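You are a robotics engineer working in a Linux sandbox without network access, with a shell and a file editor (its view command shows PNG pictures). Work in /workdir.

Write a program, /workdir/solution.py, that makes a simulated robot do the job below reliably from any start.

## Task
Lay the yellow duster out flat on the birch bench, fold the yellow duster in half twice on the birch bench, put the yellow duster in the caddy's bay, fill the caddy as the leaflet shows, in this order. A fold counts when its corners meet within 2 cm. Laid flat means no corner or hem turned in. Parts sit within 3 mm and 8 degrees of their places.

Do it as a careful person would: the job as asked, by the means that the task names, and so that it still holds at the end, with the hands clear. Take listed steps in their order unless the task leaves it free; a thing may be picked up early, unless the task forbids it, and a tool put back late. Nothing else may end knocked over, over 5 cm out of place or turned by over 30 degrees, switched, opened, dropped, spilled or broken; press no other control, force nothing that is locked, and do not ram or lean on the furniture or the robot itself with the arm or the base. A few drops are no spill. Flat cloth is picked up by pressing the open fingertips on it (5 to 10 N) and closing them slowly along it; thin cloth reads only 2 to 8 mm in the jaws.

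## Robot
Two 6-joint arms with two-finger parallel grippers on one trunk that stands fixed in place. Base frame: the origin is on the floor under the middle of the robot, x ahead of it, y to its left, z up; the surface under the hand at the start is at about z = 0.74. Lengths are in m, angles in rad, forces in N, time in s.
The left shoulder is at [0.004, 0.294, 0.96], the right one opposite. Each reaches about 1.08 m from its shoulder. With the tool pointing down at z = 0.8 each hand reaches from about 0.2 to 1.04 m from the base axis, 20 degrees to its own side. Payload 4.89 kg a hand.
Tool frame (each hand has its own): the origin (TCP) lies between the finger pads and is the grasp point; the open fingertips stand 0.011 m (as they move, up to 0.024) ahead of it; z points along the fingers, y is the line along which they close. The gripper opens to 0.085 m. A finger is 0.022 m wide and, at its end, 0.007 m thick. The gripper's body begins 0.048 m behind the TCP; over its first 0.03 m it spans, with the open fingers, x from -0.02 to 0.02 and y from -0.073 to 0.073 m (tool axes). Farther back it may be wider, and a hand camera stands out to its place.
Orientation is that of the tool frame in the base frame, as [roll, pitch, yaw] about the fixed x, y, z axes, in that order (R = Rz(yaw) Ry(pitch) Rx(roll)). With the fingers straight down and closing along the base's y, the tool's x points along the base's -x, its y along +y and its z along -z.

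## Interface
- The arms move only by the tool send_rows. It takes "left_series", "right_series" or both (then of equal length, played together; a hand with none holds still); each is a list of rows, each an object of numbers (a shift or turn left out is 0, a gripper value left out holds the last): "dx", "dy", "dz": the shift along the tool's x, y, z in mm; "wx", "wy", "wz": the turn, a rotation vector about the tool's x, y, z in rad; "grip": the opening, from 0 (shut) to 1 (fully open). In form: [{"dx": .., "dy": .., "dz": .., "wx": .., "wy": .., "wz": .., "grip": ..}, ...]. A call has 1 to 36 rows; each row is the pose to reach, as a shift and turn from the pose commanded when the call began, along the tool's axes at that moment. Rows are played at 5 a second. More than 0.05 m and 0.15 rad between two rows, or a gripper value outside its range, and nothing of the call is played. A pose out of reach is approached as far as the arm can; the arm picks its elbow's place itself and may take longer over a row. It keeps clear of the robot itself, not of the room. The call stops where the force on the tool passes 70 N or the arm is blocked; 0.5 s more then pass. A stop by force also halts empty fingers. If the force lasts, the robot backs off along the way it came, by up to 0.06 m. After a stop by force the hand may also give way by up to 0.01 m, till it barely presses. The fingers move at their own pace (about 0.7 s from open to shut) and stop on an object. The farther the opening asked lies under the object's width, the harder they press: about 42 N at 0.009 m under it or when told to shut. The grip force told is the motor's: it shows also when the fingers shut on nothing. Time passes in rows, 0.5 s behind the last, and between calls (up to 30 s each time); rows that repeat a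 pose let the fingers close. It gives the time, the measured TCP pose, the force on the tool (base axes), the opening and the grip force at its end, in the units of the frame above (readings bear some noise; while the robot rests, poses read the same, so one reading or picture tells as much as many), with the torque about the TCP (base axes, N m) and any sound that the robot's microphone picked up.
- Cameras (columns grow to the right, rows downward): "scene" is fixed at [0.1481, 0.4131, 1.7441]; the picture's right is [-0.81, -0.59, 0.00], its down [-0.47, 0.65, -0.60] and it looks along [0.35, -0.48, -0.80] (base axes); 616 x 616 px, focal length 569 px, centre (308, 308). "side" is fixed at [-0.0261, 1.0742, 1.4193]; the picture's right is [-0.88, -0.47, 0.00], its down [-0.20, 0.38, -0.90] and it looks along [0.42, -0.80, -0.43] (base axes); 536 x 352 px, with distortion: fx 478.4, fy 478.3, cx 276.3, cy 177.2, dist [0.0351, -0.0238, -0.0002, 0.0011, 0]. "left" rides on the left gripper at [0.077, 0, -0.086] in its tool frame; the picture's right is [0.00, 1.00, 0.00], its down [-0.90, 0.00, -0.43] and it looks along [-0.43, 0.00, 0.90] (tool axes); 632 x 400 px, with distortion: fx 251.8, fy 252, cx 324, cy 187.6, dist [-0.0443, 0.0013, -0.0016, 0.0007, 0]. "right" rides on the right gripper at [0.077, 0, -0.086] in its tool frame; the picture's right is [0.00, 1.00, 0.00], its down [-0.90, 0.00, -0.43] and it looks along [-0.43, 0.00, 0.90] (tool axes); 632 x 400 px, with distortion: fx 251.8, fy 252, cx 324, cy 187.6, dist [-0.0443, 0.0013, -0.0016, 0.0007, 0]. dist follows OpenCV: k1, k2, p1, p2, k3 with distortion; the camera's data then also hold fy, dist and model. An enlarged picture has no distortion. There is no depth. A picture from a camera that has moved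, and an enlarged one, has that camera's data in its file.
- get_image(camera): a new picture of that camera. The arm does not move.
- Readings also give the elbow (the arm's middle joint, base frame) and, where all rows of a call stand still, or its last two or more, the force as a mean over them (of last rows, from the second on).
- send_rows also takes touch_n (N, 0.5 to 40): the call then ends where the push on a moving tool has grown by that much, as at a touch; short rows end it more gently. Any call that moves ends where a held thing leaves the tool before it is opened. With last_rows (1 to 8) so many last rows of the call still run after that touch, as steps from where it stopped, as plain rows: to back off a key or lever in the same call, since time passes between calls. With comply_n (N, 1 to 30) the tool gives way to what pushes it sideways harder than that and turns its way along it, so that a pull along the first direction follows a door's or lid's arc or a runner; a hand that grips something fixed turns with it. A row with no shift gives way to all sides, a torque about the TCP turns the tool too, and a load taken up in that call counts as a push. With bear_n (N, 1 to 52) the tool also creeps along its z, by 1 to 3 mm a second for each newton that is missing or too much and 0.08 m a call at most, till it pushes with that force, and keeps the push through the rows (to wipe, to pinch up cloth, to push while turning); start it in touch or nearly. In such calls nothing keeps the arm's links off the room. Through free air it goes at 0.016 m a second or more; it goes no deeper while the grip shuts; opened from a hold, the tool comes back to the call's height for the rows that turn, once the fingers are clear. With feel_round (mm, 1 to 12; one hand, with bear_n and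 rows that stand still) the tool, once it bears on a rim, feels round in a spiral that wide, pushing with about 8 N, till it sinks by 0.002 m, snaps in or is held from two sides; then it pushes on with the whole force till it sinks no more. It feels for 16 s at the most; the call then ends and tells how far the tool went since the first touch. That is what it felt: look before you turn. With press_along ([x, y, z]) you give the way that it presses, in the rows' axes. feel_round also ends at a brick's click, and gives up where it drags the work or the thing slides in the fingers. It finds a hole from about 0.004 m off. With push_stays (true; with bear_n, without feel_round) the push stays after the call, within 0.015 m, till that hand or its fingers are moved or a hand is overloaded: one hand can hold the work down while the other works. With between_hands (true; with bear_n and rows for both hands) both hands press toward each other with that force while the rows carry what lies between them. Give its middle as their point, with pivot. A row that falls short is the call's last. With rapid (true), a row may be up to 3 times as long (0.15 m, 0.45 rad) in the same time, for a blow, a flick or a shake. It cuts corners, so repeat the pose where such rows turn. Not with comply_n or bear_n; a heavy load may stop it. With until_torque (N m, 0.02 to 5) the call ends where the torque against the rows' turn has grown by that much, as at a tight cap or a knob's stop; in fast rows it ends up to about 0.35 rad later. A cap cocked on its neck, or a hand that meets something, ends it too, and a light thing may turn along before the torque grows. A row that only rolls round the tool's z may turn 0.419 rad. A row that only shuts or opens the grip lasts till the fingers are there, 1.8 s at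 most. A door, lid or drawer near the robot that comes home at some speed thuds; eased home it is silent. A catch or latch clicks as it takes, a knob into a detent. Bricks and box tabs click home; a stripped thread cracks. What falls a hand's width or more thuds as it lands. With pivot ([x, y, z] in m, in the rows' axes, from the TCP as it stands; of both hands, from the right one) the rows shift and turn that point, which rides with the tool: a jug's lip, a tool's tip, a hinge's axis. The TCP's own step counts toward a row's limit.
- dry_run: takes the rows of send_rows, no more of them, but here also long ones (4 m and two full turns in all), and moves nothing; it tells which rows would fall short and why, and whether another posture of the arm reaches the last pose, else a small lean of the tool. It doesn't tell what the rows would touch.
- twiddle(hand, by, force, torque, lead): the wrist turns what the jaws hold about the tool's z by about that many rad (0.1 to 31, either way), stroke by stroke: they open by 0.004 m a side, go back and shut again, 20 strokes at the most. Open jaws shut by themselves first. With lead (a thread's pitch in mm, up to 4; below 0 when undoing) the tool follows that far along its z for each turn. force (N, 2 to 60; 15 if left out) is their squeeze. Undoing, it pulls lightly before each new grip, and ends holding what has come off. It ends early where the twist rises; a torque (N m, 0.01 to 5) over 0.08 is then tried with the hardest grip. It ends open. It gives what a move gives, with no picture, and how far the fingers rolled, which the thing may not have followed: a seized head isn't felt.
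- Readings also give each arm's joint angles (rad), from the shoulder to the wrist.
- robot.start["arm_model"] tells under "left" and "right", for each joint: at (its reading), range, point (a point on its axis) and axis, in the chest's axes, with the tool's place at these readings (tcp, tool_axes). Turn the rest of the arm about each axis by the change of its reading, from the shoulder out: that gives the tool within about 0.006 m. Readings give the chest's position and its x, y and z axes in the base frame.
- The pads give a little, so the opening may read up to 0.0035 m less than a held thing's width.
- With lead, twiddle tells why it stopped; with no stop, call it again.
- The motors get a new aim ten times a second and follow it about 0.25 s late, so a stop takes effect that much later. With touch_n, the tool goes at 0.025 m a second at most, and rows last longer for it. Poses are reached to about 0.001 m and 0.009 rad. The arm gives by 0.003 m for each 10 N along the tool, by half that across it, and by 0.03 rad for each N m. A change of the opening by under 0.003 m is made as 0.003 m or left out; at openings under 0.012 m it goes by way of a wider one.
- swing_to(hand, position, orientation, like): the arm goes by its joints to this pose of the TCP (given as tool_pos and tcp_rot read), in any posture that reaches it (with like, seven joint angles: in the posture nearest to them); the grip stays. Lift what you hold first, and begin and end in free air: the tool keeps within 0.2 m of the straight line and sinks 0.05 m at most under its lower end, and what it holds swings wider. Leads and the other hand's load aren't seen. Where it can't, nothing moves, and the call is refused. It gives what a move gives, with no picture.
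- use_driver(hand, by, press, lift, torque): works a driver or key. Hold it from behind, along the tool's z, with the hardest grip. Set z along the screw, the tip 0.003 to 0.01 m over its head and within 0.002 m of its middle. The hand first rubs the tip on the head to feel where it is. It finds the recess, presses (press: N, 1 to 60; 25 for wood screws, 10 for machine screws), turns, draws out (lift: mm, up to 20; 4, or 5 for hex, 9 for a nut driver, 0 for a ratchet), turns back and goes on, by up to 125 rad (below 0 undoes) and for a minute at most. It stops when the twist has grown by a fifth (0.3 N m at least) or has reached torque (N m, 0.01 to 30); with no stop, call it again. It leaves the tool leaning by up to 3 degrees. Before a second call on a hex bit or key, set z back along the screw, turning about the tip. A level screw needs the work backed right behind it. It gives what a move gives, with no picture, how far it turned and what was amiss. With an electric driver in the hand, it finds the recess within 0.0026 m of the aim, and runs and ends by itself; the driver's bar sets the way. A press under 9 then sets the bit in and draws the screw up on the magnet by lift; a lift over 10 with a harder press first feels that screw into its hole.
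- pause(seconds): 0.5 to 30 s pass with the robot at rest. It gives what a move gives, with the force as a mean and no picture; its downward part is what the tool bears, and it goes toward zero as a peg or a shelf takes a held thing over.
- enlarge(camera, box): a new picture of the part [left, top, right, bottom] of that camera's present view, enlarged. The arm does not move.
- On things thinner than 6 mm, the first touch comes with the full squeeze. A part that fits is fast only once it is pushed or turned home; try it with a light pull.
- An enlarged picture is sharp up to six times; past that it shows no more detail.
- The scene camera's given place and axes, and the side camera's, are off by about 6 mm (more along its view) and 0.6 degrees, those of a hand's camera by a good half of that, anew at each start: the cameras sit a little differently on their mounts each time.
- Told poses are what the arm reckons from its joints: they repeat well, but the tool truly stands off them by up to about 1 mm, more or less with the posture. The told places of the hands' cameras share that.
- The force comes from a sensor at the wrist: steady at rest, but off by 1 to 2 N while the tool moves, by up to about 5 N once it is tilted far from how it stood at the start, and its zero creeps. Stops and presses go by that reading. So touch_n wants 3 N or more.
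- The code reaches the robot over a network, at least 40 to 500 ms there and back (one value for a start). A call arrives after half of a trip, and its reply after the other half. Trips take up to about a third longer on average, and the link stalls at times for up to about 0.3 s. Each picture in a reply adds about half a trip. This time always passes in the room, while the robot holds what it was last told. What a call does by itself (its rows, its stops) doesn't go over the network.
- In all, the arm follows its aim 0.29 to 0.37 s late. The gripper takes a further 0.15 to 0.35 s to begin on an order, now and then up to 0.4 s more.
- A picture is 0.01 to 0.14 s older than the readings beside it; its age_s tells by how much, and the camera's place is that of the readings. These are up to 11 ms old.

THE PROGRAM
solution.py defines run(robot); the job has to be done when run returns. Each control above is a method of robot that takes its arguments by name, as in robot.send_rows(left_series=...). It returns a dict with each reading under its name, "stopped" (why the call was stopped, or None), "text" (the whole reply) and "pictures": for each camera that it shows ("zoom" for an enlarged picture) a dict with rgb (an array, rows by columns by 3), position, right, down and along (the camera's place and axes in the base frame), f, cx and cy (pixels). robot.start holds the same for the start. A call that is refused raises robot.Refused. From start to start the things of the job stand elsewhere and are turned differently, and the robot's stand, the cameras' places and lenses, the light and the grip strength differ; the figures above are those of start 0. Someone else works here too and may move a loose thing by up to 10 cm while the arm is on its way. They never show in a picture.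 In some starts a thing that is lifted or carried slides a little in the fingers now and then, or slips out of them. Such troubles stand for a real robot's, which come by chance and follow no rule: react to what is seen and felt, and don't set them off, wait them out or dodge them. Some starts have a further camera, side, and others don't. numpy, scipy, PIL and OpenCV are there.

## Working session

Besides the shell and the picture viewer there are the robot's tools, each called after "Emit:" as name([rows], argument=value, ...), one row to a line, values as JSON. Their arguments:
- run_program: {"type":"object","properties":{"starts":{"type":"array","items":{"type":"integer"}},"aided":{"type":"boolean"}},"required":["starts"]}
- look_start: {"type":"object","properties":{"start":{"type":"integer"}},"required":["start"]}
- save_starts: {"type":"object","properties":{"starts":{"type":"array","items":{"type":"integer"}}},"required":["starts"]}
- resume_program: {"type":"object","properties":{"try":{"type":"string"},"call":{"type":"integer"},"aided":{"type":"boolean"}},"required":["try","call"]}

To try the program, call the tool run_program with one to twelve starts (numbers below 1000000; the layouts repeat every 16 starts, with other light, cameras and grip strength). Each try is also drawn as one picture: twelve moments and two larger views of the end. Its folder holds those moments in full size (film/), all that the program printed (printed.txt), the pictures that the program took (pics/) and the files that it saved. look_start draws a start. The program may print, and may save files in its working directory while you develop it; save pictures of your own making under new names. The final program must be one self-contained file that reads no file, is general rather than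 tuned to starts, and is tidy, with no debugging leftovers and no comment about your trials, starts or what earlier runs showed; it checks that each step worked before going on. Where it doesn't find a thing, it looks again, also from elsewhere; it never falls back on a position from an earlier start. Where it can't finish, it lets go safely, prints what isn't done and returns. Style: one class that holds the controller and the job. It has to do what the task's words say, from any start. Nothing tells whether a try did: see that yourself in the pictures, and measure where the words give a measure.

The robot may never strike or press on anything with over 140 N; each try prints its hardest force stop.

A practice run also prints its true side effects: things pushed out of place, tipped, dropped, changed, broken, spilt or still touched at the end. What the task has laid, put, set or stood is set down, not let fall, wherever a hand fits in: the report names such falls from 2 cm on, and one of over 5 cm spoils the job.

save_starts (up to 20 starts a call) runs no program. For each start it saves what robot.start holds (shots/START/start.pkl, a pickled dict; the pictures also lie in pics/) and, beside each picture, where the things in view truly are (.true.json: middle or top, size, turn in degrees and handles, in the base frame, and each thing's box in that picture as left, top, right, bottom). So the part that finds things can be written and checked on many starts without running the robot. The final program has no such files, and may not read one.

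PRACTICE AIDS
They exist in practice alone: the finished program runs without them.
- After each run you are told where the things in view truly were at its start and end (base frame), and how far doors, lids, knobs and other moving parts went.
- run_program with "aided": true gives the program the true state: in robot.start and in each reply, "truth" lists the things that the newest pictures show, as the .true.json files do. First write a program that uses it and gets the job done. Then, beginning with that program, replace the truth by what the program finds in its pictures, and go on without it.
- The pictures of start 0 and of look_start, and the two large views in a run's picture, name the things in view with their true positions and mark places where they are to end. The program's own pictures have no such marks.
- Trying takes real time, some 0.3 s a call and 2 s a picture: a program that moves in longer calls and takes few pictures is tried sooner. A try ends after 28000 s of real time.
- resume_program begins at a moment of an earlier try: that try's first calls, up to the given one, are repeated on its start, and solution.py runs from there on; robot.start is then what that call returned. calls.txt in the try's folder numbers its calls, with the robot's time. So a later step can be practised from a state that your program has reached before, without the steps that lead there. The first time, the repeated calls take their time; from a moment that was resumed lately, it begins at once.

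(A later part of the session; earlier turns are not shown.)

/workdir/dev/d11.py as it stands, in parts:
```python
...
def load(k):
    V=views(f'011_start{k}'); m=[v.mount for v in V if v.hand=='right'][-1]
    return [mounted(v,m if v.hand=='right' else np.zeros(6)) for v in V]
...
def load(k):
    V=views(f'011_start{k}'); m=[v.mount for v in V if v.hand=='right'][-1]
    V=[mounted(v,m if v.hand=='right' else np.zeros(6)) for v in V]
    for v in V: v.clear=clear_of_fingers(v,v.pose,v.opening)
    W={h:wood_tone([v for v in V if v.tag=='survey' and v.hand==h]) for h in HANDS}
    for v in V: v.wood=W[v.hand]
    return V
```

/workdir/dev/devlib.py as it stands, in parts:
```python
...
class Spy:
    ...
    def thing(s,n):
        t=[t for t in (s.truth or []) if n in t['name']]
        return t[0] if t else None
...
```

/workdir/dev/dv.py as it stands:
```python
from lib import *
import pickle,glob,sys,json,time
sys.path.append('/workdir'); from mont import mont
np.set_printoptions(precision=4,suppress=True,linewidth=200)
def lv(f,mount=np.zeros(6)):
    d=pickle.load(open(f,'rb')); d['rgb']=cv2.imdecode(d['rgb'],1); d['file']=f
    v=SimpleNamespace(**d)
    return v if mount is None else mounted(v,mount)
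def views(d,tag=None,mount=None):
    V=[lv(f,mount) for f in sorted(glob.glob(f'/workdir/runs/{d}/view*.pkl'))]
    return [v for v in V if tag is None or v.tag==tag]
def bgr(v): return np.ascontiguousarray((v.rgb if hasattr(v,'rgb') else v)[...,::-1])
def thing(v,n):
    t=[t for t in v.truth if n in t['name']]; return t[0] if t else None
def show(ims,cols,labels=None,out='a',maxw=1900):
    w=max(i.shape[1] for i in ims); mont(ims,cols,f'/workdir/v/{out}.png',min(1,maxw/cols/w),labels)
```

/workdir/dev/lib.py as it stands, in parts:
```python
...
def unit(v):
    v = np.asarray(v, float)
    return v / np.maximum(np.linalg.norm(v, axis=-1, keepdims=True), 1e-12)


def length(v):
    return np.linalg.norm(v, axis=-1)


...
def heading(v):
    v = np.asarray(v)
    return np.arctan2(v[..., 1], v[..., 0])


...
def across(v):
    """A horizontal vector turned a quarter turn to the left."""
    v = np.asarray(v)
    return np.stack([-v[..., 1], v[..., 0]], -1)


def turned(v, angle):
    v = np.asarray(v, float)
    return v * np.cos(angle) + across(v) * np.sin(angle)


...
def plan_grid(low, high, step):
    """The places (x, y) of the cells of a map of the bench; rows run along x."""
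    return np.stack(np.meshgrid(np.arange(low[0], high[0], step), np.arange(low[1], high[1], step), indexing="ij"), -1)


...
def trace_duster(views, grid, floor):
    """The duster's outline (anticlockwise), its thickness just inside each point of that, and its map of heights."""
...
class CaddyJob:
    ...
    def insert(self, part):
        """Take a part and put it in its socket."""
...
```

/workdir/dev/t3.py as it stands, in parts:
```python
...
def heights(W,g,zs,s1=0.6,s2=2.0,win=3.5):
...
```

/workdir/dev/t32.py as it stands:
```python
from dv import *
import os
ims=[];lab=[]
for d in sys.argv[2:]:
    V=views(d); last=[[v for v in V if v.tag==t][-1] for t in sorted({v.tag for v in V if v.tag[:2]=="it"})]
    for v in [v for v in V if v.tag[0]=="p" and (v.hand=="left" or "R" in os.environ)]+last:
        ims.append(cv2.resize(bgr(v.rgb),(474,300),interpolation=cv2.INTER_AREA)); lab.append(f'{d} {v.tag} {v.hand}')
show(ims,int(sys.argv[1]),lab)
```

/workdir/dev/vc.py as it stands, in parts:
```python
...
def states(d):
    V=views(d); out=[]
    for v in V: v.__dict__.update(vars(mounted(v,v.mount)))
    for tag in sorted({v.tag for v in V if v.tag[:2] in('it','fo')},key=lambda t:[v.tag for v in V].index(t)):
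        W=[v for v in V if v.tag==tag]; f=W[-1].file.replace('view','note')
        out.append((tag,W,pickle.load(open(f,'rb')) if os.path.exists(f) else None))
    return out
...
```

```bash
cd /workdir/dev; R=1 python3 t32.py 4 042_start15 | tail -3; python3 - <<'E'
import pickle,numpy as np
import sys; sys.path.insert(0,'.')
E
```

```text
(no output)
```

View /workdir/v/a.png

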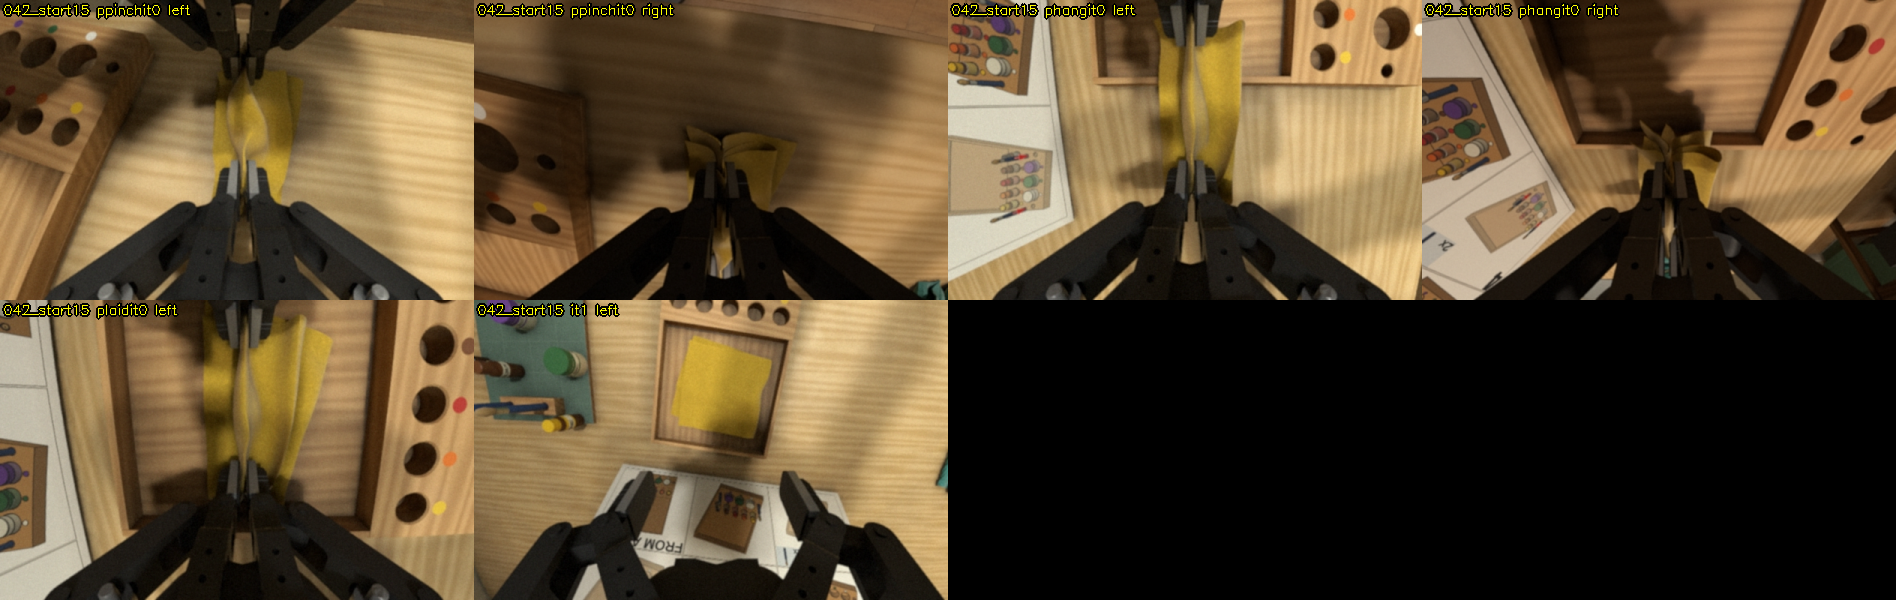

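```bash
cd /workdir/dev; cat > t40.py <<'E'
import pickle,glob,sys,numpy as np
from lib import *
np.set_printoptions(precision=1,suppress=True,linewidth=200)
def dus(v):
    t=[t for t in v['truth'] or [] if 'duster' in t['name']]; return t[0] if t else None
for run in sys.argv[1:]:
    print(run)
    for f in sorted(glob.glob(f'/workdir/runs/{run}/view*.pkl')):
        v=pickle.load(open(f,'rb')); t=dus(v)
        if t:
            c=np.array(t['own_corners']); m=np.array(t['centre']); 
            u=unit(c.mean(0)[:2]-m[:2]); a=heading(u)-np.pi/4
            q=turned(c[:,:2]-c.mean(0)[:2],-a)*1000
            print(v['tag'],v['hand'],v['call'],'a %.2f'%a,q.tolist().__repr__()[:0],' '.join('(%.0f,%.0f,%.0f)'%(*p,(z-.74)*1000) for p,z in zip(q,c[:,2])),'r %.0f'%(length(c.mean(0)[:2]-m[:2])*1000),'max %.0f'%(length(c[:,None]-c).max()*1000))
E
python3 t40.py 033_start15 042_start15
```

```text
033_start15
ppinchit0 left 6 a -3.91  (78,-74,5) (-75,72,3) (-80,76,4) (77,-74,1) r 63 max 218
ppinchit0 right 7 a -3.91  (78,-74,5) (-75,72,3) (-80,76,4) (77,-74,1) r 63 max 218
phangit0 left 11 a -2.47  (9,-1,64) (-6,6,64) (-2,-1,50) (-1,-3,63) r 69 max 18
phangit0 right 12 a -2.46  (9,-1,64) (-6,6,64) (-2,-1,50) (-1,-4,63) r 69 max 18
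plaidit0 left 14 a -3.02  (0,3,7) (-6,2,1) (9,-3,1) (-3,-2,4) r 90 max 15
it1 left 19 a -3.03  (-1,3,7) (-6,2,1) (9,-3,1) (-2,-2,4) r 91 max 15
it1 left 20 a -3.03  (-1,3,7) (-6,2,1) (9,-3,1) (-2,-2,4) r 91 max 15
it1 left 22 a -3.03  (-1,3,7) (-6,2,1) (9,-3,1) (-2,-2,4) r 91 max 15
it1 left 24 a -3.03  (-1,3,7) (-6,2,1) (9,-3,1) (-2,-2,4) r 91 max 15
it1 left 26 a -3.03  (-1,3,7) (-6,2,1) (9,-3,1) (-2,-2,4) r 91 max 15
it1 left 28 a -3.03  (-1,3,7) (-6,2,1) (9,-3,1) (-2,-2,4) r 91 max 15
ppinchit1 left 34 a -2.97  (-7,1,7) (0,2,1) (13,-3,1) (-6,-1,3) r 89 max 22
ppinchit1 right 35 a -2.97  (-7,1,7) (0,2,1) (13,-3,1) (-6,-1,3) r 89 max 22
phangit1 left 39 a -2.54  (6,-8,63) (-6,16,53) (1,0,38) (-1,-8,62) r 65 max 28
phangit1 right 40 a -2.51  (7,-9,63) (-7,17,53) (-0,2,37) (0,-9,62) r 65 max 31
plaidit1 left 42 a -3.25  (-8,-2,15) (0,6,8) (16,1,8) (-8,-5,10) r 90 max 25
it2 left 48 a -3.25  (-8,-2,15) (0,6,8) (16,1,8) (-8,-5,10) r 90 max 25
it2 left 49 a -3.25  (-8,-2,15) (0,6,8) (16,1,8) (-8,-5,10) r 90 max 25
it2 left 51 a -3.25  (-8,-2,15) (0,6,8) (16,1,8) (-8,-5,10) r 90 max 25
it2 left 54 a -3.25  (-8,-2,15) (0,6,8) (16,1,8) (-8,-5,10) r 90 max 25
it2 left 56 a -3.25  (-8,-2,15) (0,6,8) (16,1,8) (-8,-5,10) r 90 max 25
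it2 left 58 a -3.25  (-8,-2,15) (0,6,8) (16,1,8) (-8,-5,10) r 90 max 25
042_start15
ppinchit0 left 6 a -3.40  (-4,-0,8) (-5,0,1) (12,3,16) (-4,-3,8) r 70 max 23
ppinchit0 right 7 a -3.40  (-4,-0,8) (-5,0,1) (12,3,16) (-4,-3,8) r 70 max 23
phangit0 left 9 a -2.21  (-7,8,65) (1,-17,34) (11,9,60) (-6,-1,54) r 69 max 41
phangit0 right 10 a -2.21  (-6,9,65) (0,-17,34) (12,10,60) (-6,-1,54) r 69 max 41
plaidit0 left 12 a -2.04  (1,1,12) (-12,-4,8) (14,3,8) (-3,-0,9) r 71 max 26
it1 left 17 a -1.78  (-1,9,10) (-11,-5,7) (15,-8,8) (-3,4,8) r 88 max 26
```

```bash
cd /workdir/dev; cat > t41.py <<'E'
import pickle,glob,sys,numpy as np
from lib import *
def dus(v):
    t=[t for t in v['truth'] or [] if 'duster' in t['name']]; return t[0] if t else None
for run in sorted(glob.glob('/workdir/runs/%s*'%sys.argv[1])):
    last=None
    for f in sorted(glob.glob(f'{run}/view*.pkl')):
        v=pickle.load(open(f,'rb')); t=dus(v)
        if t and v['tag'].startswith('it') and v['tag']!=last:
            last=v['tag']
            c=np.array(t['own_corners']); m=np.array(t['centre']); d=length(c[:,None]-c)
            for (a,b),(e,f) in (((0,1),(3,2)),((0,3),(1,2))):
                if max(d[a,b],d[e,f])<0.03 and d[a,e]>.2:
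                    u=unit(c[e,:2]+c[f,:2]-c[a,:2]-c[b,:2]); w=across(u); w*=np.sign(w@(c.mean(0)-m)[:2])
                    top,bot=((a,e),(b,f)) if c[a,2]+c[e,2]>c[b,2]+c[f,2] else ((b,f),(a,e))
                    print(run[-11:],last,'len top %.0f bot %.0f'%(d[top]*1000,d[bot]*1000),'top-bot along (%.0f,%.0f) out (%.0f,%.0f)'%(*[(c[top[i],:2]-c[bot[i],:2])@x*1000 for x in (u,w) for i in (0,1)],),'z',((c[[*top,*bot],2]-.74)*1000).round(0),'u %.2f'%heading(u),top,t['top_z'])
E
python3 t41.py 028; python3 t41.py 027
```

```text
/028_start0 it8 len top 266 bot 267 top-bot along (-4,-5) out (-18,-4) z [5. 4. 1. 1.] u 0.06 (1, 2) 0.756
/028_start1 it6 len top 272 bot 277 top-bot along (7,2) out (-1,-3) z [3. 3. 2. 1.] u -1.57 (1, 2) 0.747
028_start13 it4 len top 277 bot 273 top-bot along (-8,-4) out (2,2) z [4. 6. 1. 3.] u 1.57 (0, 3) 0.748
028_start14 it5 len top 271 bot 273 top-bot along (12,10) out (0,-6) z [4. 9. 1. 8.] u 1.54 (3, 2) 0.751
028_start15 it3 len top 275 bot 272 top-bot along (-3,0) out (2,-2) z [5. 4. 1. 3.] u -1.57 (0, 1) 0.747
028_start15 it8 len top 273 bot 275 top-bot along (7,5) out (-3,-4) z [12.  1.  2.  1.] u -1.57 (1, 2) 0.757
/028_start2 it6 len top 273 bot 275 top-bot along (3,1) out (-4,-2) z [3. 3. 1. 2.] u -1.56 (1, 2) 0.749
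/028_start4 it4 len top 274 bot 276 top-bot along (-4,-6) out (2,1) z [4. 8. 1. 1.] u 1.55 (0, 3) 0.751
/028_start5 it4 len top 274 bot 273 top-bot along (-2,-1) out (-2,-2) z [ 2. 15.  1. 11.] u 1.56 (0, 3) 0.755
/028_start5 it9 len top 275 bot 273 top-bot along (3,5) out (-3,-2) z [7. 2. 1. 1.] u -1.54 (0, 1) 0.764
/028_start7 it4 len top 277 bot 264 top-bot along (-13,0) out (-2,-3) z [2. 6. 1. 6.] u 1.56 (0, 3) 0.76
/028_start8 it5 len top 273 bot 269 top-bot along (5,9) out (-1,-6) z [2. 1. 1. 1.] u -1.54 (1, 2) 0.759
027_start10 it8 len top 261 bot 277 top-bot along (0,-16) out (-3,-9) z [7. 2. 1. 3.] u 1.57 (0, 3) 0.753
/027_start3 it5 len top 275 bot 276 top-bot along (7,6) out (-0,-3) z [3. 1. 1. 1.] u -1.58 (1, 2) 0.75
```

```bash
cd /workdir/dev; cat > t42.py <<'E'
import pickle,glob,sys,numpy as np
from lib import *
def dus(v):
    t=[t for t in v['truth'] or [] if 'duster' in t['name']]; return t[0] if t else None
for run in sorted(glob.glob('/workdir/runs/%s*'%sys.argv[1])):
    last=None; H=[]
    for f in sorted(glob.glob(f'{run}/view*.pkl')):
        v=pickle.load(open(f,'rb')); t=dus(v)
        if t and v['tag']!=last:
            last=v['tag']
            c=np.array(t['own_corners']); m=np.array(t['centre']); d=length(c[:,None]-c); H.append((last,c))
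            for (a,b),(e,f) in (((0,1),(3,2)),((0,3),(1,2))):
                if last.startswith('it') and max(d[a,b],d[e,f])<0.03 and d[a,e]>.2:
                    top,bot=((a,e),(b,f)) if c[a,2]+c[e,2]>c[b,2]+c[f,2] else ((b,f),(a,e))
                    if c[top[1],1]<c[top[0],1]: top,bot=top[::-1],bot[::-1]
                    k=max(i for i,h in enumerate(H[:-1]) if h[0].startswith('it')); s=run[-11:]
                    for tag,q in H[k:]:
                        u=unit(q[top[1]]+q[bot[1]]-q[top[0]]-q[bot[0]])
                        s+=' %s (%.0f,%.0f)'%(tag[:5],*[(q[top[i]]-q[bot[i]])@u*1000 for i in (0,1)])
                    print(s,'flat u %.2f'%heading(H[k][1][top[1]]-H[k][1][top[0]]))
E
python3 t42.py 028; python3 t42.py 027
```

```text
/028_start0 it7 (-9,-11) it8 (-4,-5) flat u -1.79
/028_start1 it5 (-1,-3) ppinc (-3,-5) phang (-4,-6) plaid (-2,-7) it6 (-2,-7) flat u 1.64
028_start13 it3 (-8,-4) ppinc (-10,-3) phang (-18,-5) plaid (-8,-4) it4 (-8,-4) flat u 1.60
028_start14 it4 (10,14) ppinc (8,15) phang (9,19) plaid (11,12) it5 (12,10) flat u 1.63
028_start15 it2 (5,7) ppinc (1,8) phang (-1,4) plaid (-0,3) it3 (-0,3) flat u 1.65
028_start15 it7 (-9,-9) ppinc (-10,-8) phang (-9,-6) plaid (-6,-7) it8 (-5,-7) flat u 1.64
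/028_start2 it5 (-2,-1) ppinc (-4,-2) phang (-6,-2) plaid (-1,-3) it6 (-1,-3) flat u 1.61
/028_start4 it3 (-7,-6) ppinc (-7,-5) phang (-5,-5) plaid (-4,-6) it4 (-4,-6) flat u 1.64
/028_start5 it3 (-3,7) ppinc (-4,4) phang (-5,6) plaid (-2,0) it4 (-2,-1) flat u 1.59
/028_start5 it8 (-6,1) ppinc (-4,2) phang (-5,-2) plaid (-5,-3) it9 (-5,-3) flat u 1.63
/028_start7 it3 (-12,4) ppinc (-15,2) phang (-18,-7) plaid (-12,0) it4 (-13,0) flat u 1.61
/028_start8 it4 (-3,-0) ppinc (-13,-5) phang (-19,-6) plaid (-10,-6) it5 (-9,-5) flat u 1.61
027_start10 it7 (-6,-14) ppinc (-7,-12) phang (-4,-19) plaid (-1,-16) it8 (-0,-16) flat u 1.60
/027_start3 it4 (-10,-12) ppinc (-12,-10) phang (-12,-9) plaid (-6,-7) it5 (-6,-7) flat u 1.72
```

```bash
cd /workdir/dev; cat > t43.py <<'E'
import pickle,glob,sys,numpy as np
from lib import *
np.set_printoptions(precision=0,suppress=True,linewidth=200)
def dus(v):
    t=[t for t in v['truth'] or [] if 'duster' in t['name']]; return t[0] if t else None
for run in sys.argv[1:]:
    print(run)
    for f in sorted(glob.glob(f'/workdir/runs/{run}/view*.pkl')):
        v=pickle.load(open(f,'rb')); t=dus(v)
        if t and (v['tag'].startswith('p') or 'last' not in dir() or v['tag']!=last):
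            last=v['tag']; c=np.array(t['own_corners']); m=np.array(t['centre'])
            print(v['tag'],v['hand'],' '.join('(%.0f,%.0f,%.0f)'%tuple(p) for p in (c-(0,0,.74))*1000),'m',m[:2]*1000,'top',t['top_z'],'hand',v['pose'][:3]*1000,'%.2f %.2f %.2f w%.4f'%(*v['pose'][3:],v['opening']))
E
python3 t43.py 033_start15; for n in 034 035 036 037; do python3 t43.py ${n}_start15 | grep -v right; head -3 /workdir/runs/${n}_start15/printed.txt | cut -c1-150; done
```

```text
033_start15
ppinchit0 left (399,475,5) (407,263,3) (408,257,4) (400,474,1) m [466. 368.] top 0.789 hand [519. 368. 784.] -0.01 -0.75 0.00 w0.0032
ppinchit0 right (399,475,5) (407,263,3) (408,257,4) (400,474,1) m [466. 368.] top 0.789 hand [426. 370. 786.] -0.01 -0.00 -0.00 w0.0032
phangit0 left (372,207,64) (389,211,64) (381,214,50) (379,215,63) m [388. 280.] top 0.934 hand [399. 374. 927.] 1.57 -0.40 -0.70 w0.0016
phangit0 right (373,207,64) (389,211,64) (382,214,50) (379,215,63) m [388. 280.] top 0.934 hand [399. 241. 931.] 1.57 -0.40 0.00 w0.0032
plaidit0 left (397,206,7) (403,208,1) (388,211,1) (400,211,4) m [453. 280.] top 0.774 hand [516. 374. 766.] 1.57 -0.60 -0.69 w0.0016
it1 left (398,206,7) (403,208,1) (388,211,1) (399,211,4) m [454. 280.] top 0.755 hand [ 497.  301. 1101.] 0.00 -0.20 -0.00 w0.0851
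ppinchit1 left (402,204,7) (395,202,1) (381,205,1) (401,206,3) m [446. 277.] top 0.779 hand [491. 330. 789.] -1.43 0.04 -0.25 w0.0016
ppinchit1 right (402,204,7) (395,202,1) (381,205,1) (401,206,3) m [446. 277.] top 0.779 hand [504. 239. 788.] 1.71 0.00 0.00 w0.0032
phangit1 left (443,1,63) (466,-12,53) (452,-3,38) (448,5,62) m [464.  62.] top 0.926 hand [474. 108. 936.] -1.72 0.00 0.00 w0.0016
phangit1 right (444,1,63) (470,-12,53) (456,-4,37) (449,5,62) m [465.  62.] top 0.926 hand [460.  12. 936.] 1.43 0.03 0.25 w0.0032
plaidit1 left (536,-13,15) (527,-20,8) (512,-13,8) (536,-10,10) m [598.  42.] top 0.771 hand [669.  80. 782.] -1.72 -0.30 0.04 w0.0016
it2 left (536,-13,15) (527,-20,8) (512,-13,8) (536,-10,10) m [598.  43.] top 0.766 hand [ 653.   46. 1098.] 0.00 -0.20 0.01 w0.0851
034_start15
tilt=.12 first [2.3, 0.0]
hang w [2.1, 0.0] l [195. 145. 150. 205.] r [240. 125. 153. 268.]
035_start15
sop=22 first [1.6, 1.6]
hang w [1.6, 0.0] l [225. 146. 144. 200.] r [294. 190. 149. 260.]
036_start15
tilt=.12 first [11.3, 10.8]
hang w [10.8, 10.8] l [160. 161. 149. 145.] r [116. 125. 197. 183.]
037_start15
sop=22 first [0.0, 2.1]
hang w [0.0, 2.1] l [173. 153. 195. 182.] r [124. 124. 251. 240.]
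```

```bash
cd /workdir/dev; cat p1.py | head -80; cat t30.py; cat sm.py
```

```text
from ed import *
# self-collision reserve
sub('55_room.py','''        return np.concatenate([placed, centres], 1), np.concatenate([own[:, 3], radii]), within
''','''        big = own[:, 3] > 0.015
        folded = (length(np.hstack([placed[:, big], centres[:, -8:]])[:, :, None] - centres[:, None, :8])
                  - np.concatenate([own[big, 3], radii[-8:]])[:, None] - radii[:8])
        return np.hstack([placed, centres]), np.concatenate([own[:, 3], radii]), np.minimum(within, folded.min((1, 2)) - 0.022)
''')
between('50_ctl.py','    def play(self','    def rows_through','''    def series(self, rows):
        """Each hand's poses as the robot takes them: as steps from its present aim."""
        series = {}
        for hand, poses in rows.items():
            axes = axes_of(self.aim[hand])
            steps = np.hstack([(poses[:, :3] - self.aim[hand][:3]) @ axes * 1000, Rotation.from_matrix(axes.T @ axes_of(poses)).as_rotvec()])
            series[hand + "_series"] = [dict(zip(("dx", "dy", "dz", "wx", "wy", "wz"), step)) for step in steps.tolist()]
        return series

    def play(self, rows, grips=None, **options):
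        """Send each hand through its poses, one a row; tells why the robot stopped early, if it did.

        Cloth that leaves the fingers is no reason to stop.
        """
        first, count = 0, len(next(iter(rows.values())))
        while first < count:
            batch = {hand: np.array(poses)[first:first + 36] for hand, poses in rows.items()}
            series = self.series(batch)
            for hand, poses in batch.items():
                self.aim[hand] = poses[-1]
                for row, opening in zip(series[hand + "_series"], [] if grips is None else grips[first:]):
                    row["grip"] = float(np.clip(opening / OPEN, 0, 1))
                    self.opening[hand] = opening
            reply = self.robot.send_rows(**series, **options)
            self.reading.update(reply)
            short = re.search(r"hand out of reach.*", reply["text"])
            for hand in rows:
                cut_short = reply["stopped"] or short or "bear_n" in options
                if cut_short or not self.aim_known[hand]:
                    self.aim[hand] = self.measured(hand)
                    self.aim_known[hand] = not cut_short and length(self.force(hand)) < 3
            slip = re.search(r"row (\\d+).*left the tool", reply["stopped"] or "")
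            if reply["stopped"] and (self.load or not slip):
                return reply["stopped"]
            if short and self.off_by({hand: poses[-1] for hand, poses in batch.items()}) > 0.015:
                return short[0]
            misses = np.sum([length(poses - self.aim[hand]) for hand, poses in batch.items()], 0)
            first += 1 + np.argmin(misses[:int(slip[1])]) if slip else 36
        return None

''')
f='60_cloth.py'
between(f,'    def pinch_choices','    def two_hand_plans','''    def pinch_choices(self, hand, holds, opening):
        """Places, poses and costs of the ways in which a hand can pinch at one of these holds (place, yaw, cost)."""
        choices = [(at_height(place, BAY_FLOOR if self.in_bay(place) else BENCH), yaw + turn, cost + abs(lean), lean)
                   for place, yaw, cost in holds for turn in (0, np.pi) for lean in (0, -0.25, 0.25, -0.45, 0.45, -0.6, 0.6, -0.75, 0.75)]
        poses = self.unwound(hand, [tip_pose(place + at_height(0.006 * np.sign(lean) * way(yaw), 0.005 + 0.011 * abs(np.sin(lean))),
                                             yaw, lean * way(yaw), opening) for place, yaw, _, lean in choices])
        clear = np.minimum(self.clearance(hand, poses, opening), self.clearance(hand, raised(poses, 0.06), opening)) > 0.004
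        return (np.array([choice[0] for choice in choices])[clear], poses[clear],
                np.array([choice[2] for choice in choices])[clear])

''')
between(f,'    def two_hand_plans','    @staticmethod\n    def spreading','''    def two_hand_plans(self, holds, ends, opening=PINCH, tow=(0.0, 0.0)):
        """Ways for the two hands to take cloth by two holds to one of the ends, with their costs.

        An end is the place between the hands, the heading of the drag, that from the first hold to the second, some courses
        and a cost. While their fingers close, both hands shift by 'tow', and draw nearer so as not to tug at each other's cloth.
        """
        for order in ((0, 1), (1, 0)):
            places, poses, costs = zip(*(self.pinch_choices(hand, holds[number], opening) for hand, number in zip(HANDS, order)))
            if not all(map(len, poses)):
                continue
            between = self.apart(*poses, opening, crosswise=True)
            for end, drag, line, courses, cost in ends:
                line = line + np.pi * order[1]
                turn = wrap(line - heading(places[0][0] - places[1][0]))
                if abs(turn) > 2.1 or np.sin(line) < -0.3:
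                    continue
                left, right = (np.where(np.abs(poses[k][:, 3] + turn - self.pan(hand, end)) < 2.8, costs[k], np.inf)
                               for k, hand in enumerate(HANDS))
                total = left[:, None] + right + 0.2 * abs(turn) + np.where(between > 0.008, -8 * np.minimum(between, 0.04), np.inf)
from vc import *
ims=[];lab=[]
for a in sys.argv[2:]:
    d,*tags=a.split(':'); S={t:(W,n) for t,W,n in states(d)}
    for t in tags:
        im,o=draw(*S[t],half=0.16); ims.append(im); lab.append(f'{d[4:]} {t} {o}')
show(ims,int(sys.argv[1]),lab)
import sys,glob,re
for d in sorted(glob.glob('/workdir/runs/%s_*'%sys.argv[1]),key=lambda d:int(d.split('start')[1])):
    out=[d.split('/')[-1][9:]]
    for l in open(d+'/log.txt'):
        if 'VARIANT' in l: out.append(l.split('VARIANT')[1].strip()+':')
        elif 'SHAPE' in l: m=re.search(r'stage (\d).*open ([\d.]+)',l); out.append((m[2][1:] if m[2][0]=='0' else m[2])+('/s'+m[1] if m[1]!='0' else '') if m else '?')
        elif '] plan' in l: out.append('P' if 'smooth' in l else 'E' if l.strip().endswith('6') else 'r')
        elif 'pinched' in l:
            w=[float(x)*1000 for x in re.findall(r'-?\d\.\d+',l.split('pinched')[1])]; n=len(w)//2
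            if 'None' not in l or min(w[n:])<.7 or max(w[n:])>5.5: out.append('(%s)'%','.join('%.0f'%x for x in w))
        elif '  !' in l: out.append('!'+re.sub(r".*\['",'',l).strip()[:int(sys.argv[2]) if len(sys.argv)>2 else 60].replace('stopped in row','row').replace('the held thing left the tool','LOST'))
        elif 'Error' in l: out.append(l.strip()[:120])
    print(' '.join(out))
```

```bash
cd /workdir/dev; cat vc.py; sed -n 80,200p p1.py | grep -n -A22 "def stow"; cat src/10_geom.py | sed -n 1,154p
```

```text
from dv import *
import os
def states(d):
    V=views(d); out=[]
    for v in V: v.__dict__.update(vars(mounted(v,v.mount)))
    for tag in sorted({v.tag for v in V if v.tag[:2] in('it','fo')},key=lambda t:[v.tag for v in V].index(t)):
        W=[v for v in V if v.tag==tag]; f=W[-1].file.replace('view','note')
        out.append((tag,W,pickle.load(open(f,'rb')) if os.path.exists(f) else None))
    return out
def draw(W,note,half=0.19,hems=False):
    t=thing(W[0],'duster'); c=np.array(t['centre'][:2]); g=plan_grid(c-half,c+half,0.001)
    v=W[0]; im=bgr(sample(v.rgb,project(v,at_height(g,0.742))))[::-1,::-1].copy()
    P=lambda p:tuple(np.round((c+half-np.array(p[:2]))*1000-1).astype(int)[::-1])
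    try:
        D=trace_duster(W[-4:],g,0.74); o,s=D.outline,D.thickness; im=bgr(sample(W[1].rgb,project(W[1],at_height(g,0.742))))[::-1,::-1].copy() if 0 else im
        for p,e in zip(o,s): cv2.circle(im,P(p),1,(0,255,0) if e<0.0025 else (255,255,0) if e<0.0045 else (255,0,0) if e<0.0085 else (0,0,255),-1)
        if hems: note=dict(hem=find_hems(D)[0][1],pinches={})
    except Exception as e: print(e)
    for k,p in enumerate(t['own_corners']):
        cv2.circle(im,P(p),5,(255,255,255) if p[2]<0.744 else (255,0,255),1); cv2.putText(im,str(k),tuple(np.array(P(p))+6),0,0.45,(255,255,255),1)
    if note:
        if 'hem' in note: cv2.line(im,P(note['hem'][0][0]),P(note['hem'][1][0]),(0,0,0),1)
        for h,p in note['pinches'].items():
            q=p[:3]+0.022*axes_of(p)[:,2]; y=axes_of(p)[:,1]*0.02; cv2.line(im,P(q-y),P(q+y),(0,0,0),3); cv2.putText(im,h[0],P(q),0,0.5,(0,255,255),1)
    return im,t['lies_open']
if __name__=='__main__':
    ims=[];lab=[]
    for d in sys.argv[2:]:
        last=None
        for tag,W,note in states(d):
            t=thing(W[0],'duster')
            if not t: continue
            last=t['own_corners']
            im,o=draw(W,note); ims.append(im); lab.append(f'{d} {tag} {o}')
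    show(ims,int(sys.argv[1]),lab)


# ---------------------------------------------------------------- geometry

def unit(v):
    v = np.asarray(v, float)
    return v / np.maximum(np.linalg.norm(v, axis=-1, keepdims=True), 1e-12)


def length(v):
    return np.linalg.norm(v, axis=-1)


def wrap(angle):
    return (angle + np.pi) % (2 * np.pi) - np.pi


def heading(v):
    v = np.asarray(v)
    return np.arctan2(v[..., 1], v[..., 0])


def way(angle):
    """The horizontal unit vector with this heading."""
    return np.stack([np.cos(angle), np.sin(angle)], -1)


def across(v):
    """A horizontal vector turned a quarter turn to the left."""
    v = np.asarray(v)
    return np.stack([-v[..., 1], v[..., 0]], -1)


def turned(v, angle):
    v = np.asarray(v, float)
    return v * np.cos(angle) + across(v) * np.sin(angle)


def at_height(xy, z):
    xy = np.asarray(xy, float)[..., :2]
    return np.concatenate([xy, np.broadcast_to(np.asarray(z, float)[..., None], xy.shape[:-1] + (1,))], -1)


def box_round(middle, half):
    """The corners of an upright box."""
    return middle + np.array(list(itertools.product((-1, 1), repeat=3))) * half


def pose_of(place, yaw=0.0, lean=(0.0, 0.0)):
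    return np.array([*place, yaw, *lean], float)


def raised(pose, by, along=UP):
    return pose + np.concatenate([by * along, np.zeros(3)])


def axes_of(pose):
    """The tool's axes (as columns) at a pose, or at each of many."""
    pose = np.asarray(pose, float)
    flat = pose.reshape(-1, 6)
    swing = Rotation.from_rotvec(np.stack([flat[:, 5], -flat[:, 4], 0 * flat[:, 4]], 1))
    twist = Rotation.from_rotvec(flat[:, 3:4] * UP)
    return ((swing * twist).as_matrix() @ DOWN).reshape(pose.shape[:-1] + (3, 3))


def lean_along(direction):
    return unit(direction[:2]) * np.arccos(np.clip(-direction[2], -1, 1))


def pose_from(place, axes):
    lean = lean_along(axes[:, 2])
    twist = Rotation.from_rotvec([-lean[1], lean[0], 0]).as_matrix() @ axes @ DOWN
    return pose_of(place, heading(twist[:, 0]), lean)


def tip_reach(opening):
    """How far the fingertips stand ahead of the TCP at this opening."""
    return np.sqrt(0.0575 ** 2 - (opening / 2 - 0.0055) ** 2) - 0.033


def tip_pose(tip, yaw, lean, opening):
    """The pose that has the middle of the fingertips at this place."""
    pose = pose_of(tip, yaw, lean)
    pose[:3] -= tip_reach(opening) * axes_of(pose)[:, 2]
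    return pose


def hand_balls(opening):
    """Balls (x, y, z, radius in the tool frame) that cover the gripper and its camera."""
    half, tip = opening / 2, tip_reach(opening)
    balls = [(0, 0, -0.092, 0.040), (0, 0, -0.125, 0.042), (0.05, 0, -0.112, 0.018)]
    balls += [(0.082 + dx, dy, -0.098 + dx * 0.48, 0.019) for dx in (-0.011, 0.011) for dy in (-0.011, 0.011)]
    for side in (-1, 1):
        balls += [(x, side * (half + 0.0037), tip - z, 0.0037)
                  for x in (-0.0075, 0, 0.0075) for z in (0.0037, 0.010, 0.017, 0.025, 0.033)]
        balls += [(x, side * (half + y), tip - z, r) for x in (-0.007, 0.007)
                  for y, z, r in ((0.006, 0.030, 0.006), (0.009, 0.039, 0.008), (0.018, 0.048, 0.009),
                                  (0.024, 0.058, 0.008))]
        balls += [(0, side * (0.045 + half * 0.35), -0.062, 0.016), (0, side * (0.012 + half / 2), -0.058, 0.02)]
    return np.array(balls)


def arm_balls(shoulder, poses):
    """Balls that cover the arm at each pose, their radii, and how far each pose is within reach.

    The arm is solved in the posture that it starts in, with the elbow up.
    """
    side = np.sign(shoulder[1])
    axes = axes_of(poses)
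    along = axes[:, :, 2]
    wrist = poses[:, :3] - 0.242 * along
    span = length(wrist[:, :2] - shoulder[:2])
    pan = heading(wrist[:, :2] - shoulder[:2]) + side * np.arcsin(np.minimum(0.134 / span, 1))
    ahead = at_height(way(pan), 0.0)
    inward = -side * np.cross(UP, ahead)
    link = unit(np.cross(along, -side * inward))
    knuckle = wrist - 0.1 * link
    out, up = np.sum((knuckle - shoulder) * ahead, 1), knuckle[:, 2] - shoulder[2]
    reach = np.hypot(out, up)
    rise = np.arctan2(up, out) + np.arccos(np.clip((0.425 ** 2 + reach ** 2 - 0.392 ** 2) / (0.85 * reach), -1, 1))
    elbow = shoulder + 0.425 * (np.cos(rise)[:, None] * ahead + np.sin(rise)[:, None] * UP)
    forearm_end = knuckle - 0.134 * inward
    roll = np.arctan2(np.sum(np.cross(link, axes[:, :, 0]) * along, 1), -np.sum(link * axes[:, :, 0], 1))
    within = np.min([0.812 - reach, reach - 0.162 + 0.65 * np.minimum(up, 0), out - 0.07, span - 0.19,
                     knuckle[:, 0] - 0.11, (2.98 - np.abs(roll)) * 0.1], 0)
    capsules = [(shoulder + 0.04 * inward, shoulder + 0.16 * inward, 0.062, 3),
                (shoulder + 0.138 * inward, elbow + 0.138 * inward, 0.052, 8),
                (elbow + 0.15 * inward, elbow + 0.02 * inward, 0.06, 3),
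                (elbow + 0.007 * inward, forearm_end + 0.007 * inward, 0.041, 10),
                (forearm_end - 0.013 * inward, knuckle, 0.042, 5),
                (knuckle - 0.02 * link, wrist, 0.042, 4),
                (wrist - 0.02 * along, wrist + 0.09 * along, 0.043, 4)]
    centres = np.stack([a + (b - a) * t for a, b, _, n in capsules for t in np.linspace(0, 1, n)], 1)
    return centres, np.array([r for _, _, r, n in capsules for _ in range(n)]), within


def box_gap(points, centre, yaw, half):
    """Distance of points from a box that is turned about the vertical."""
    offset = points - centre
    local = np.concatenate([turned(offset[..., :2], -yaw), offset[..., 2:]], -1)
    beyond = np.abs(local) - half
    return length(np.maximum(beyond, 0)) + np.minimum(beyond.max(-1), 0)


def hull_gap(points, faces):
    """Distance of points from a convex body, by the planes of its faces."""
    return (points @ faces[:, :3].T + faces[:, 3]).max(-1)


def cylinder_gap(points, foot, axis, height, radius):
    offset = points - foot
    up = offset @ axis
    beyond = np.stack([length(offset - up[..., None] * axis) - radius, np.abs(up - height / 2) - height / 2], -1)
    return length(np.maximum(beyond, 0)) + np.minimum(beyond.max(-1), 0)
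```

```bash
cd /workdir/dev; cat > t44.py <<'E'
from vc import *
import glob
out=[]
for run in sorted(sum([glob.glob('/workdir/runs/%s_*'%n) for n in sys.argv[2:]],[])):
    d=run.split('/')[-1]
    for tag,W,note in states(d):
        t=thing(W[-1],'duster')
        if not t or len(W)<5: continue
        c=np.array(t['own_corners']); dd=length(c[:,None]-c); half=min(max(dd[0,1],dd[2,3]),max(dd[0,3],dd[1,2]))
        if t['lies_open']<0.85 and half>0.06: continue
        m=np.array(t['centre'][:2]); floor=.747 if c[:,2].min()>.746 and dd.max()<.06 else .74
        try: D=trace_duster(W[-4:],plan_grid(m-.19,m+.19,.001) if dd.max()>.1 else plan_grid(m-.12,m+.12,.001),floor)
        except Exception as e: print(d,tag,e); continue
        out.append((d,tag,t,D.outline,D.thickness,D.cells.astype('f4'),D.heights.astype('f4')))
pickle.dump(out,open(sys.argv[1],'wb')); print(len(out))
E
time python3 t44.py feat1.pkl 027 028 033; cat src/25_paint.py | grep -n -A22 "def height_map"; grep -n -A22 "def height_map" src/*.py | head -40
```

```text
83
src/20_cam.py:38:def height_map(views, grid, heights):
src/20_cam.py-39-    """For each cell of a map, the height at which the grain of the surface agrees best between views, and how well."""
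src/20_cam.py-40-    greys = [np.log(view.rgb.astype(np.float32).sum(-1) + 12) for view in views]
src/20_cam.py-41-    scores = []
src/20_cam.py-42-    for height in heights:
src/20_cam.py-43-        grains = []
src/20_cam.py-44-        for view, grey in zip(views, greys):
src/20_cam.py-45-            grain = sample(grey, project(view, at_height(grid, height)))
src/20_cam.py-46-            grain = cv2.GaussianBlur(grain, (0, 0), 0.6) - cv2.GaussianBlur(grain, (0, 0), 2.0)
src/20_cam.py-47-            grains.append(grain / np.sqrt(cv2.GaussianBlur(grain * grain, (0, 0), 2.2) + 1e-7))
src/20_cam.py-48-        products = np.sum(grains, 0) ** 2 - np.sum(np.square(grains), 0)
src/20_cam.py-49-        scores.append(cv2.GaussianBlur(products / (len(views) * (len(views) - 1)), (0, 0), 3.0))
src/20_cam.py-50-    weights = np.exp(25 * (scores - np.max(scores, 0))) * (np.abs(heights[:, None, None] - heights[np.argmax(scores, 0)]) < 0.003)
src/20_cam.py-51-    return np.tensordot(heights, weights, 1) / weights.sum(0), np.max(scores, 0)
src/20_cam.py-52-
src/20_cam.py-53-
src/20_cam.py-54-def mounted(view, mount):
src/20_cam.py-55-    """The view with its camera shifted and turned by the mount's error, in the camera's axes."""
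src/20_cam.py-56-    axes = Rotation.from_rotvec(mount[3:]).as_matrix() @ view.told_axes
src/20_cam.py-57-    return SimpleNamespace(**{**vars(view), "eye": view.told_eye + mount[:3] @ view.told_axes, "axes": axes})
src/20_cam.py-58-
src/20_cam.py-59-
src/20_cam.py-60-def view_from(picture):
real	2m46.687s
user	2m48.291s
sys	0m14.067s
```

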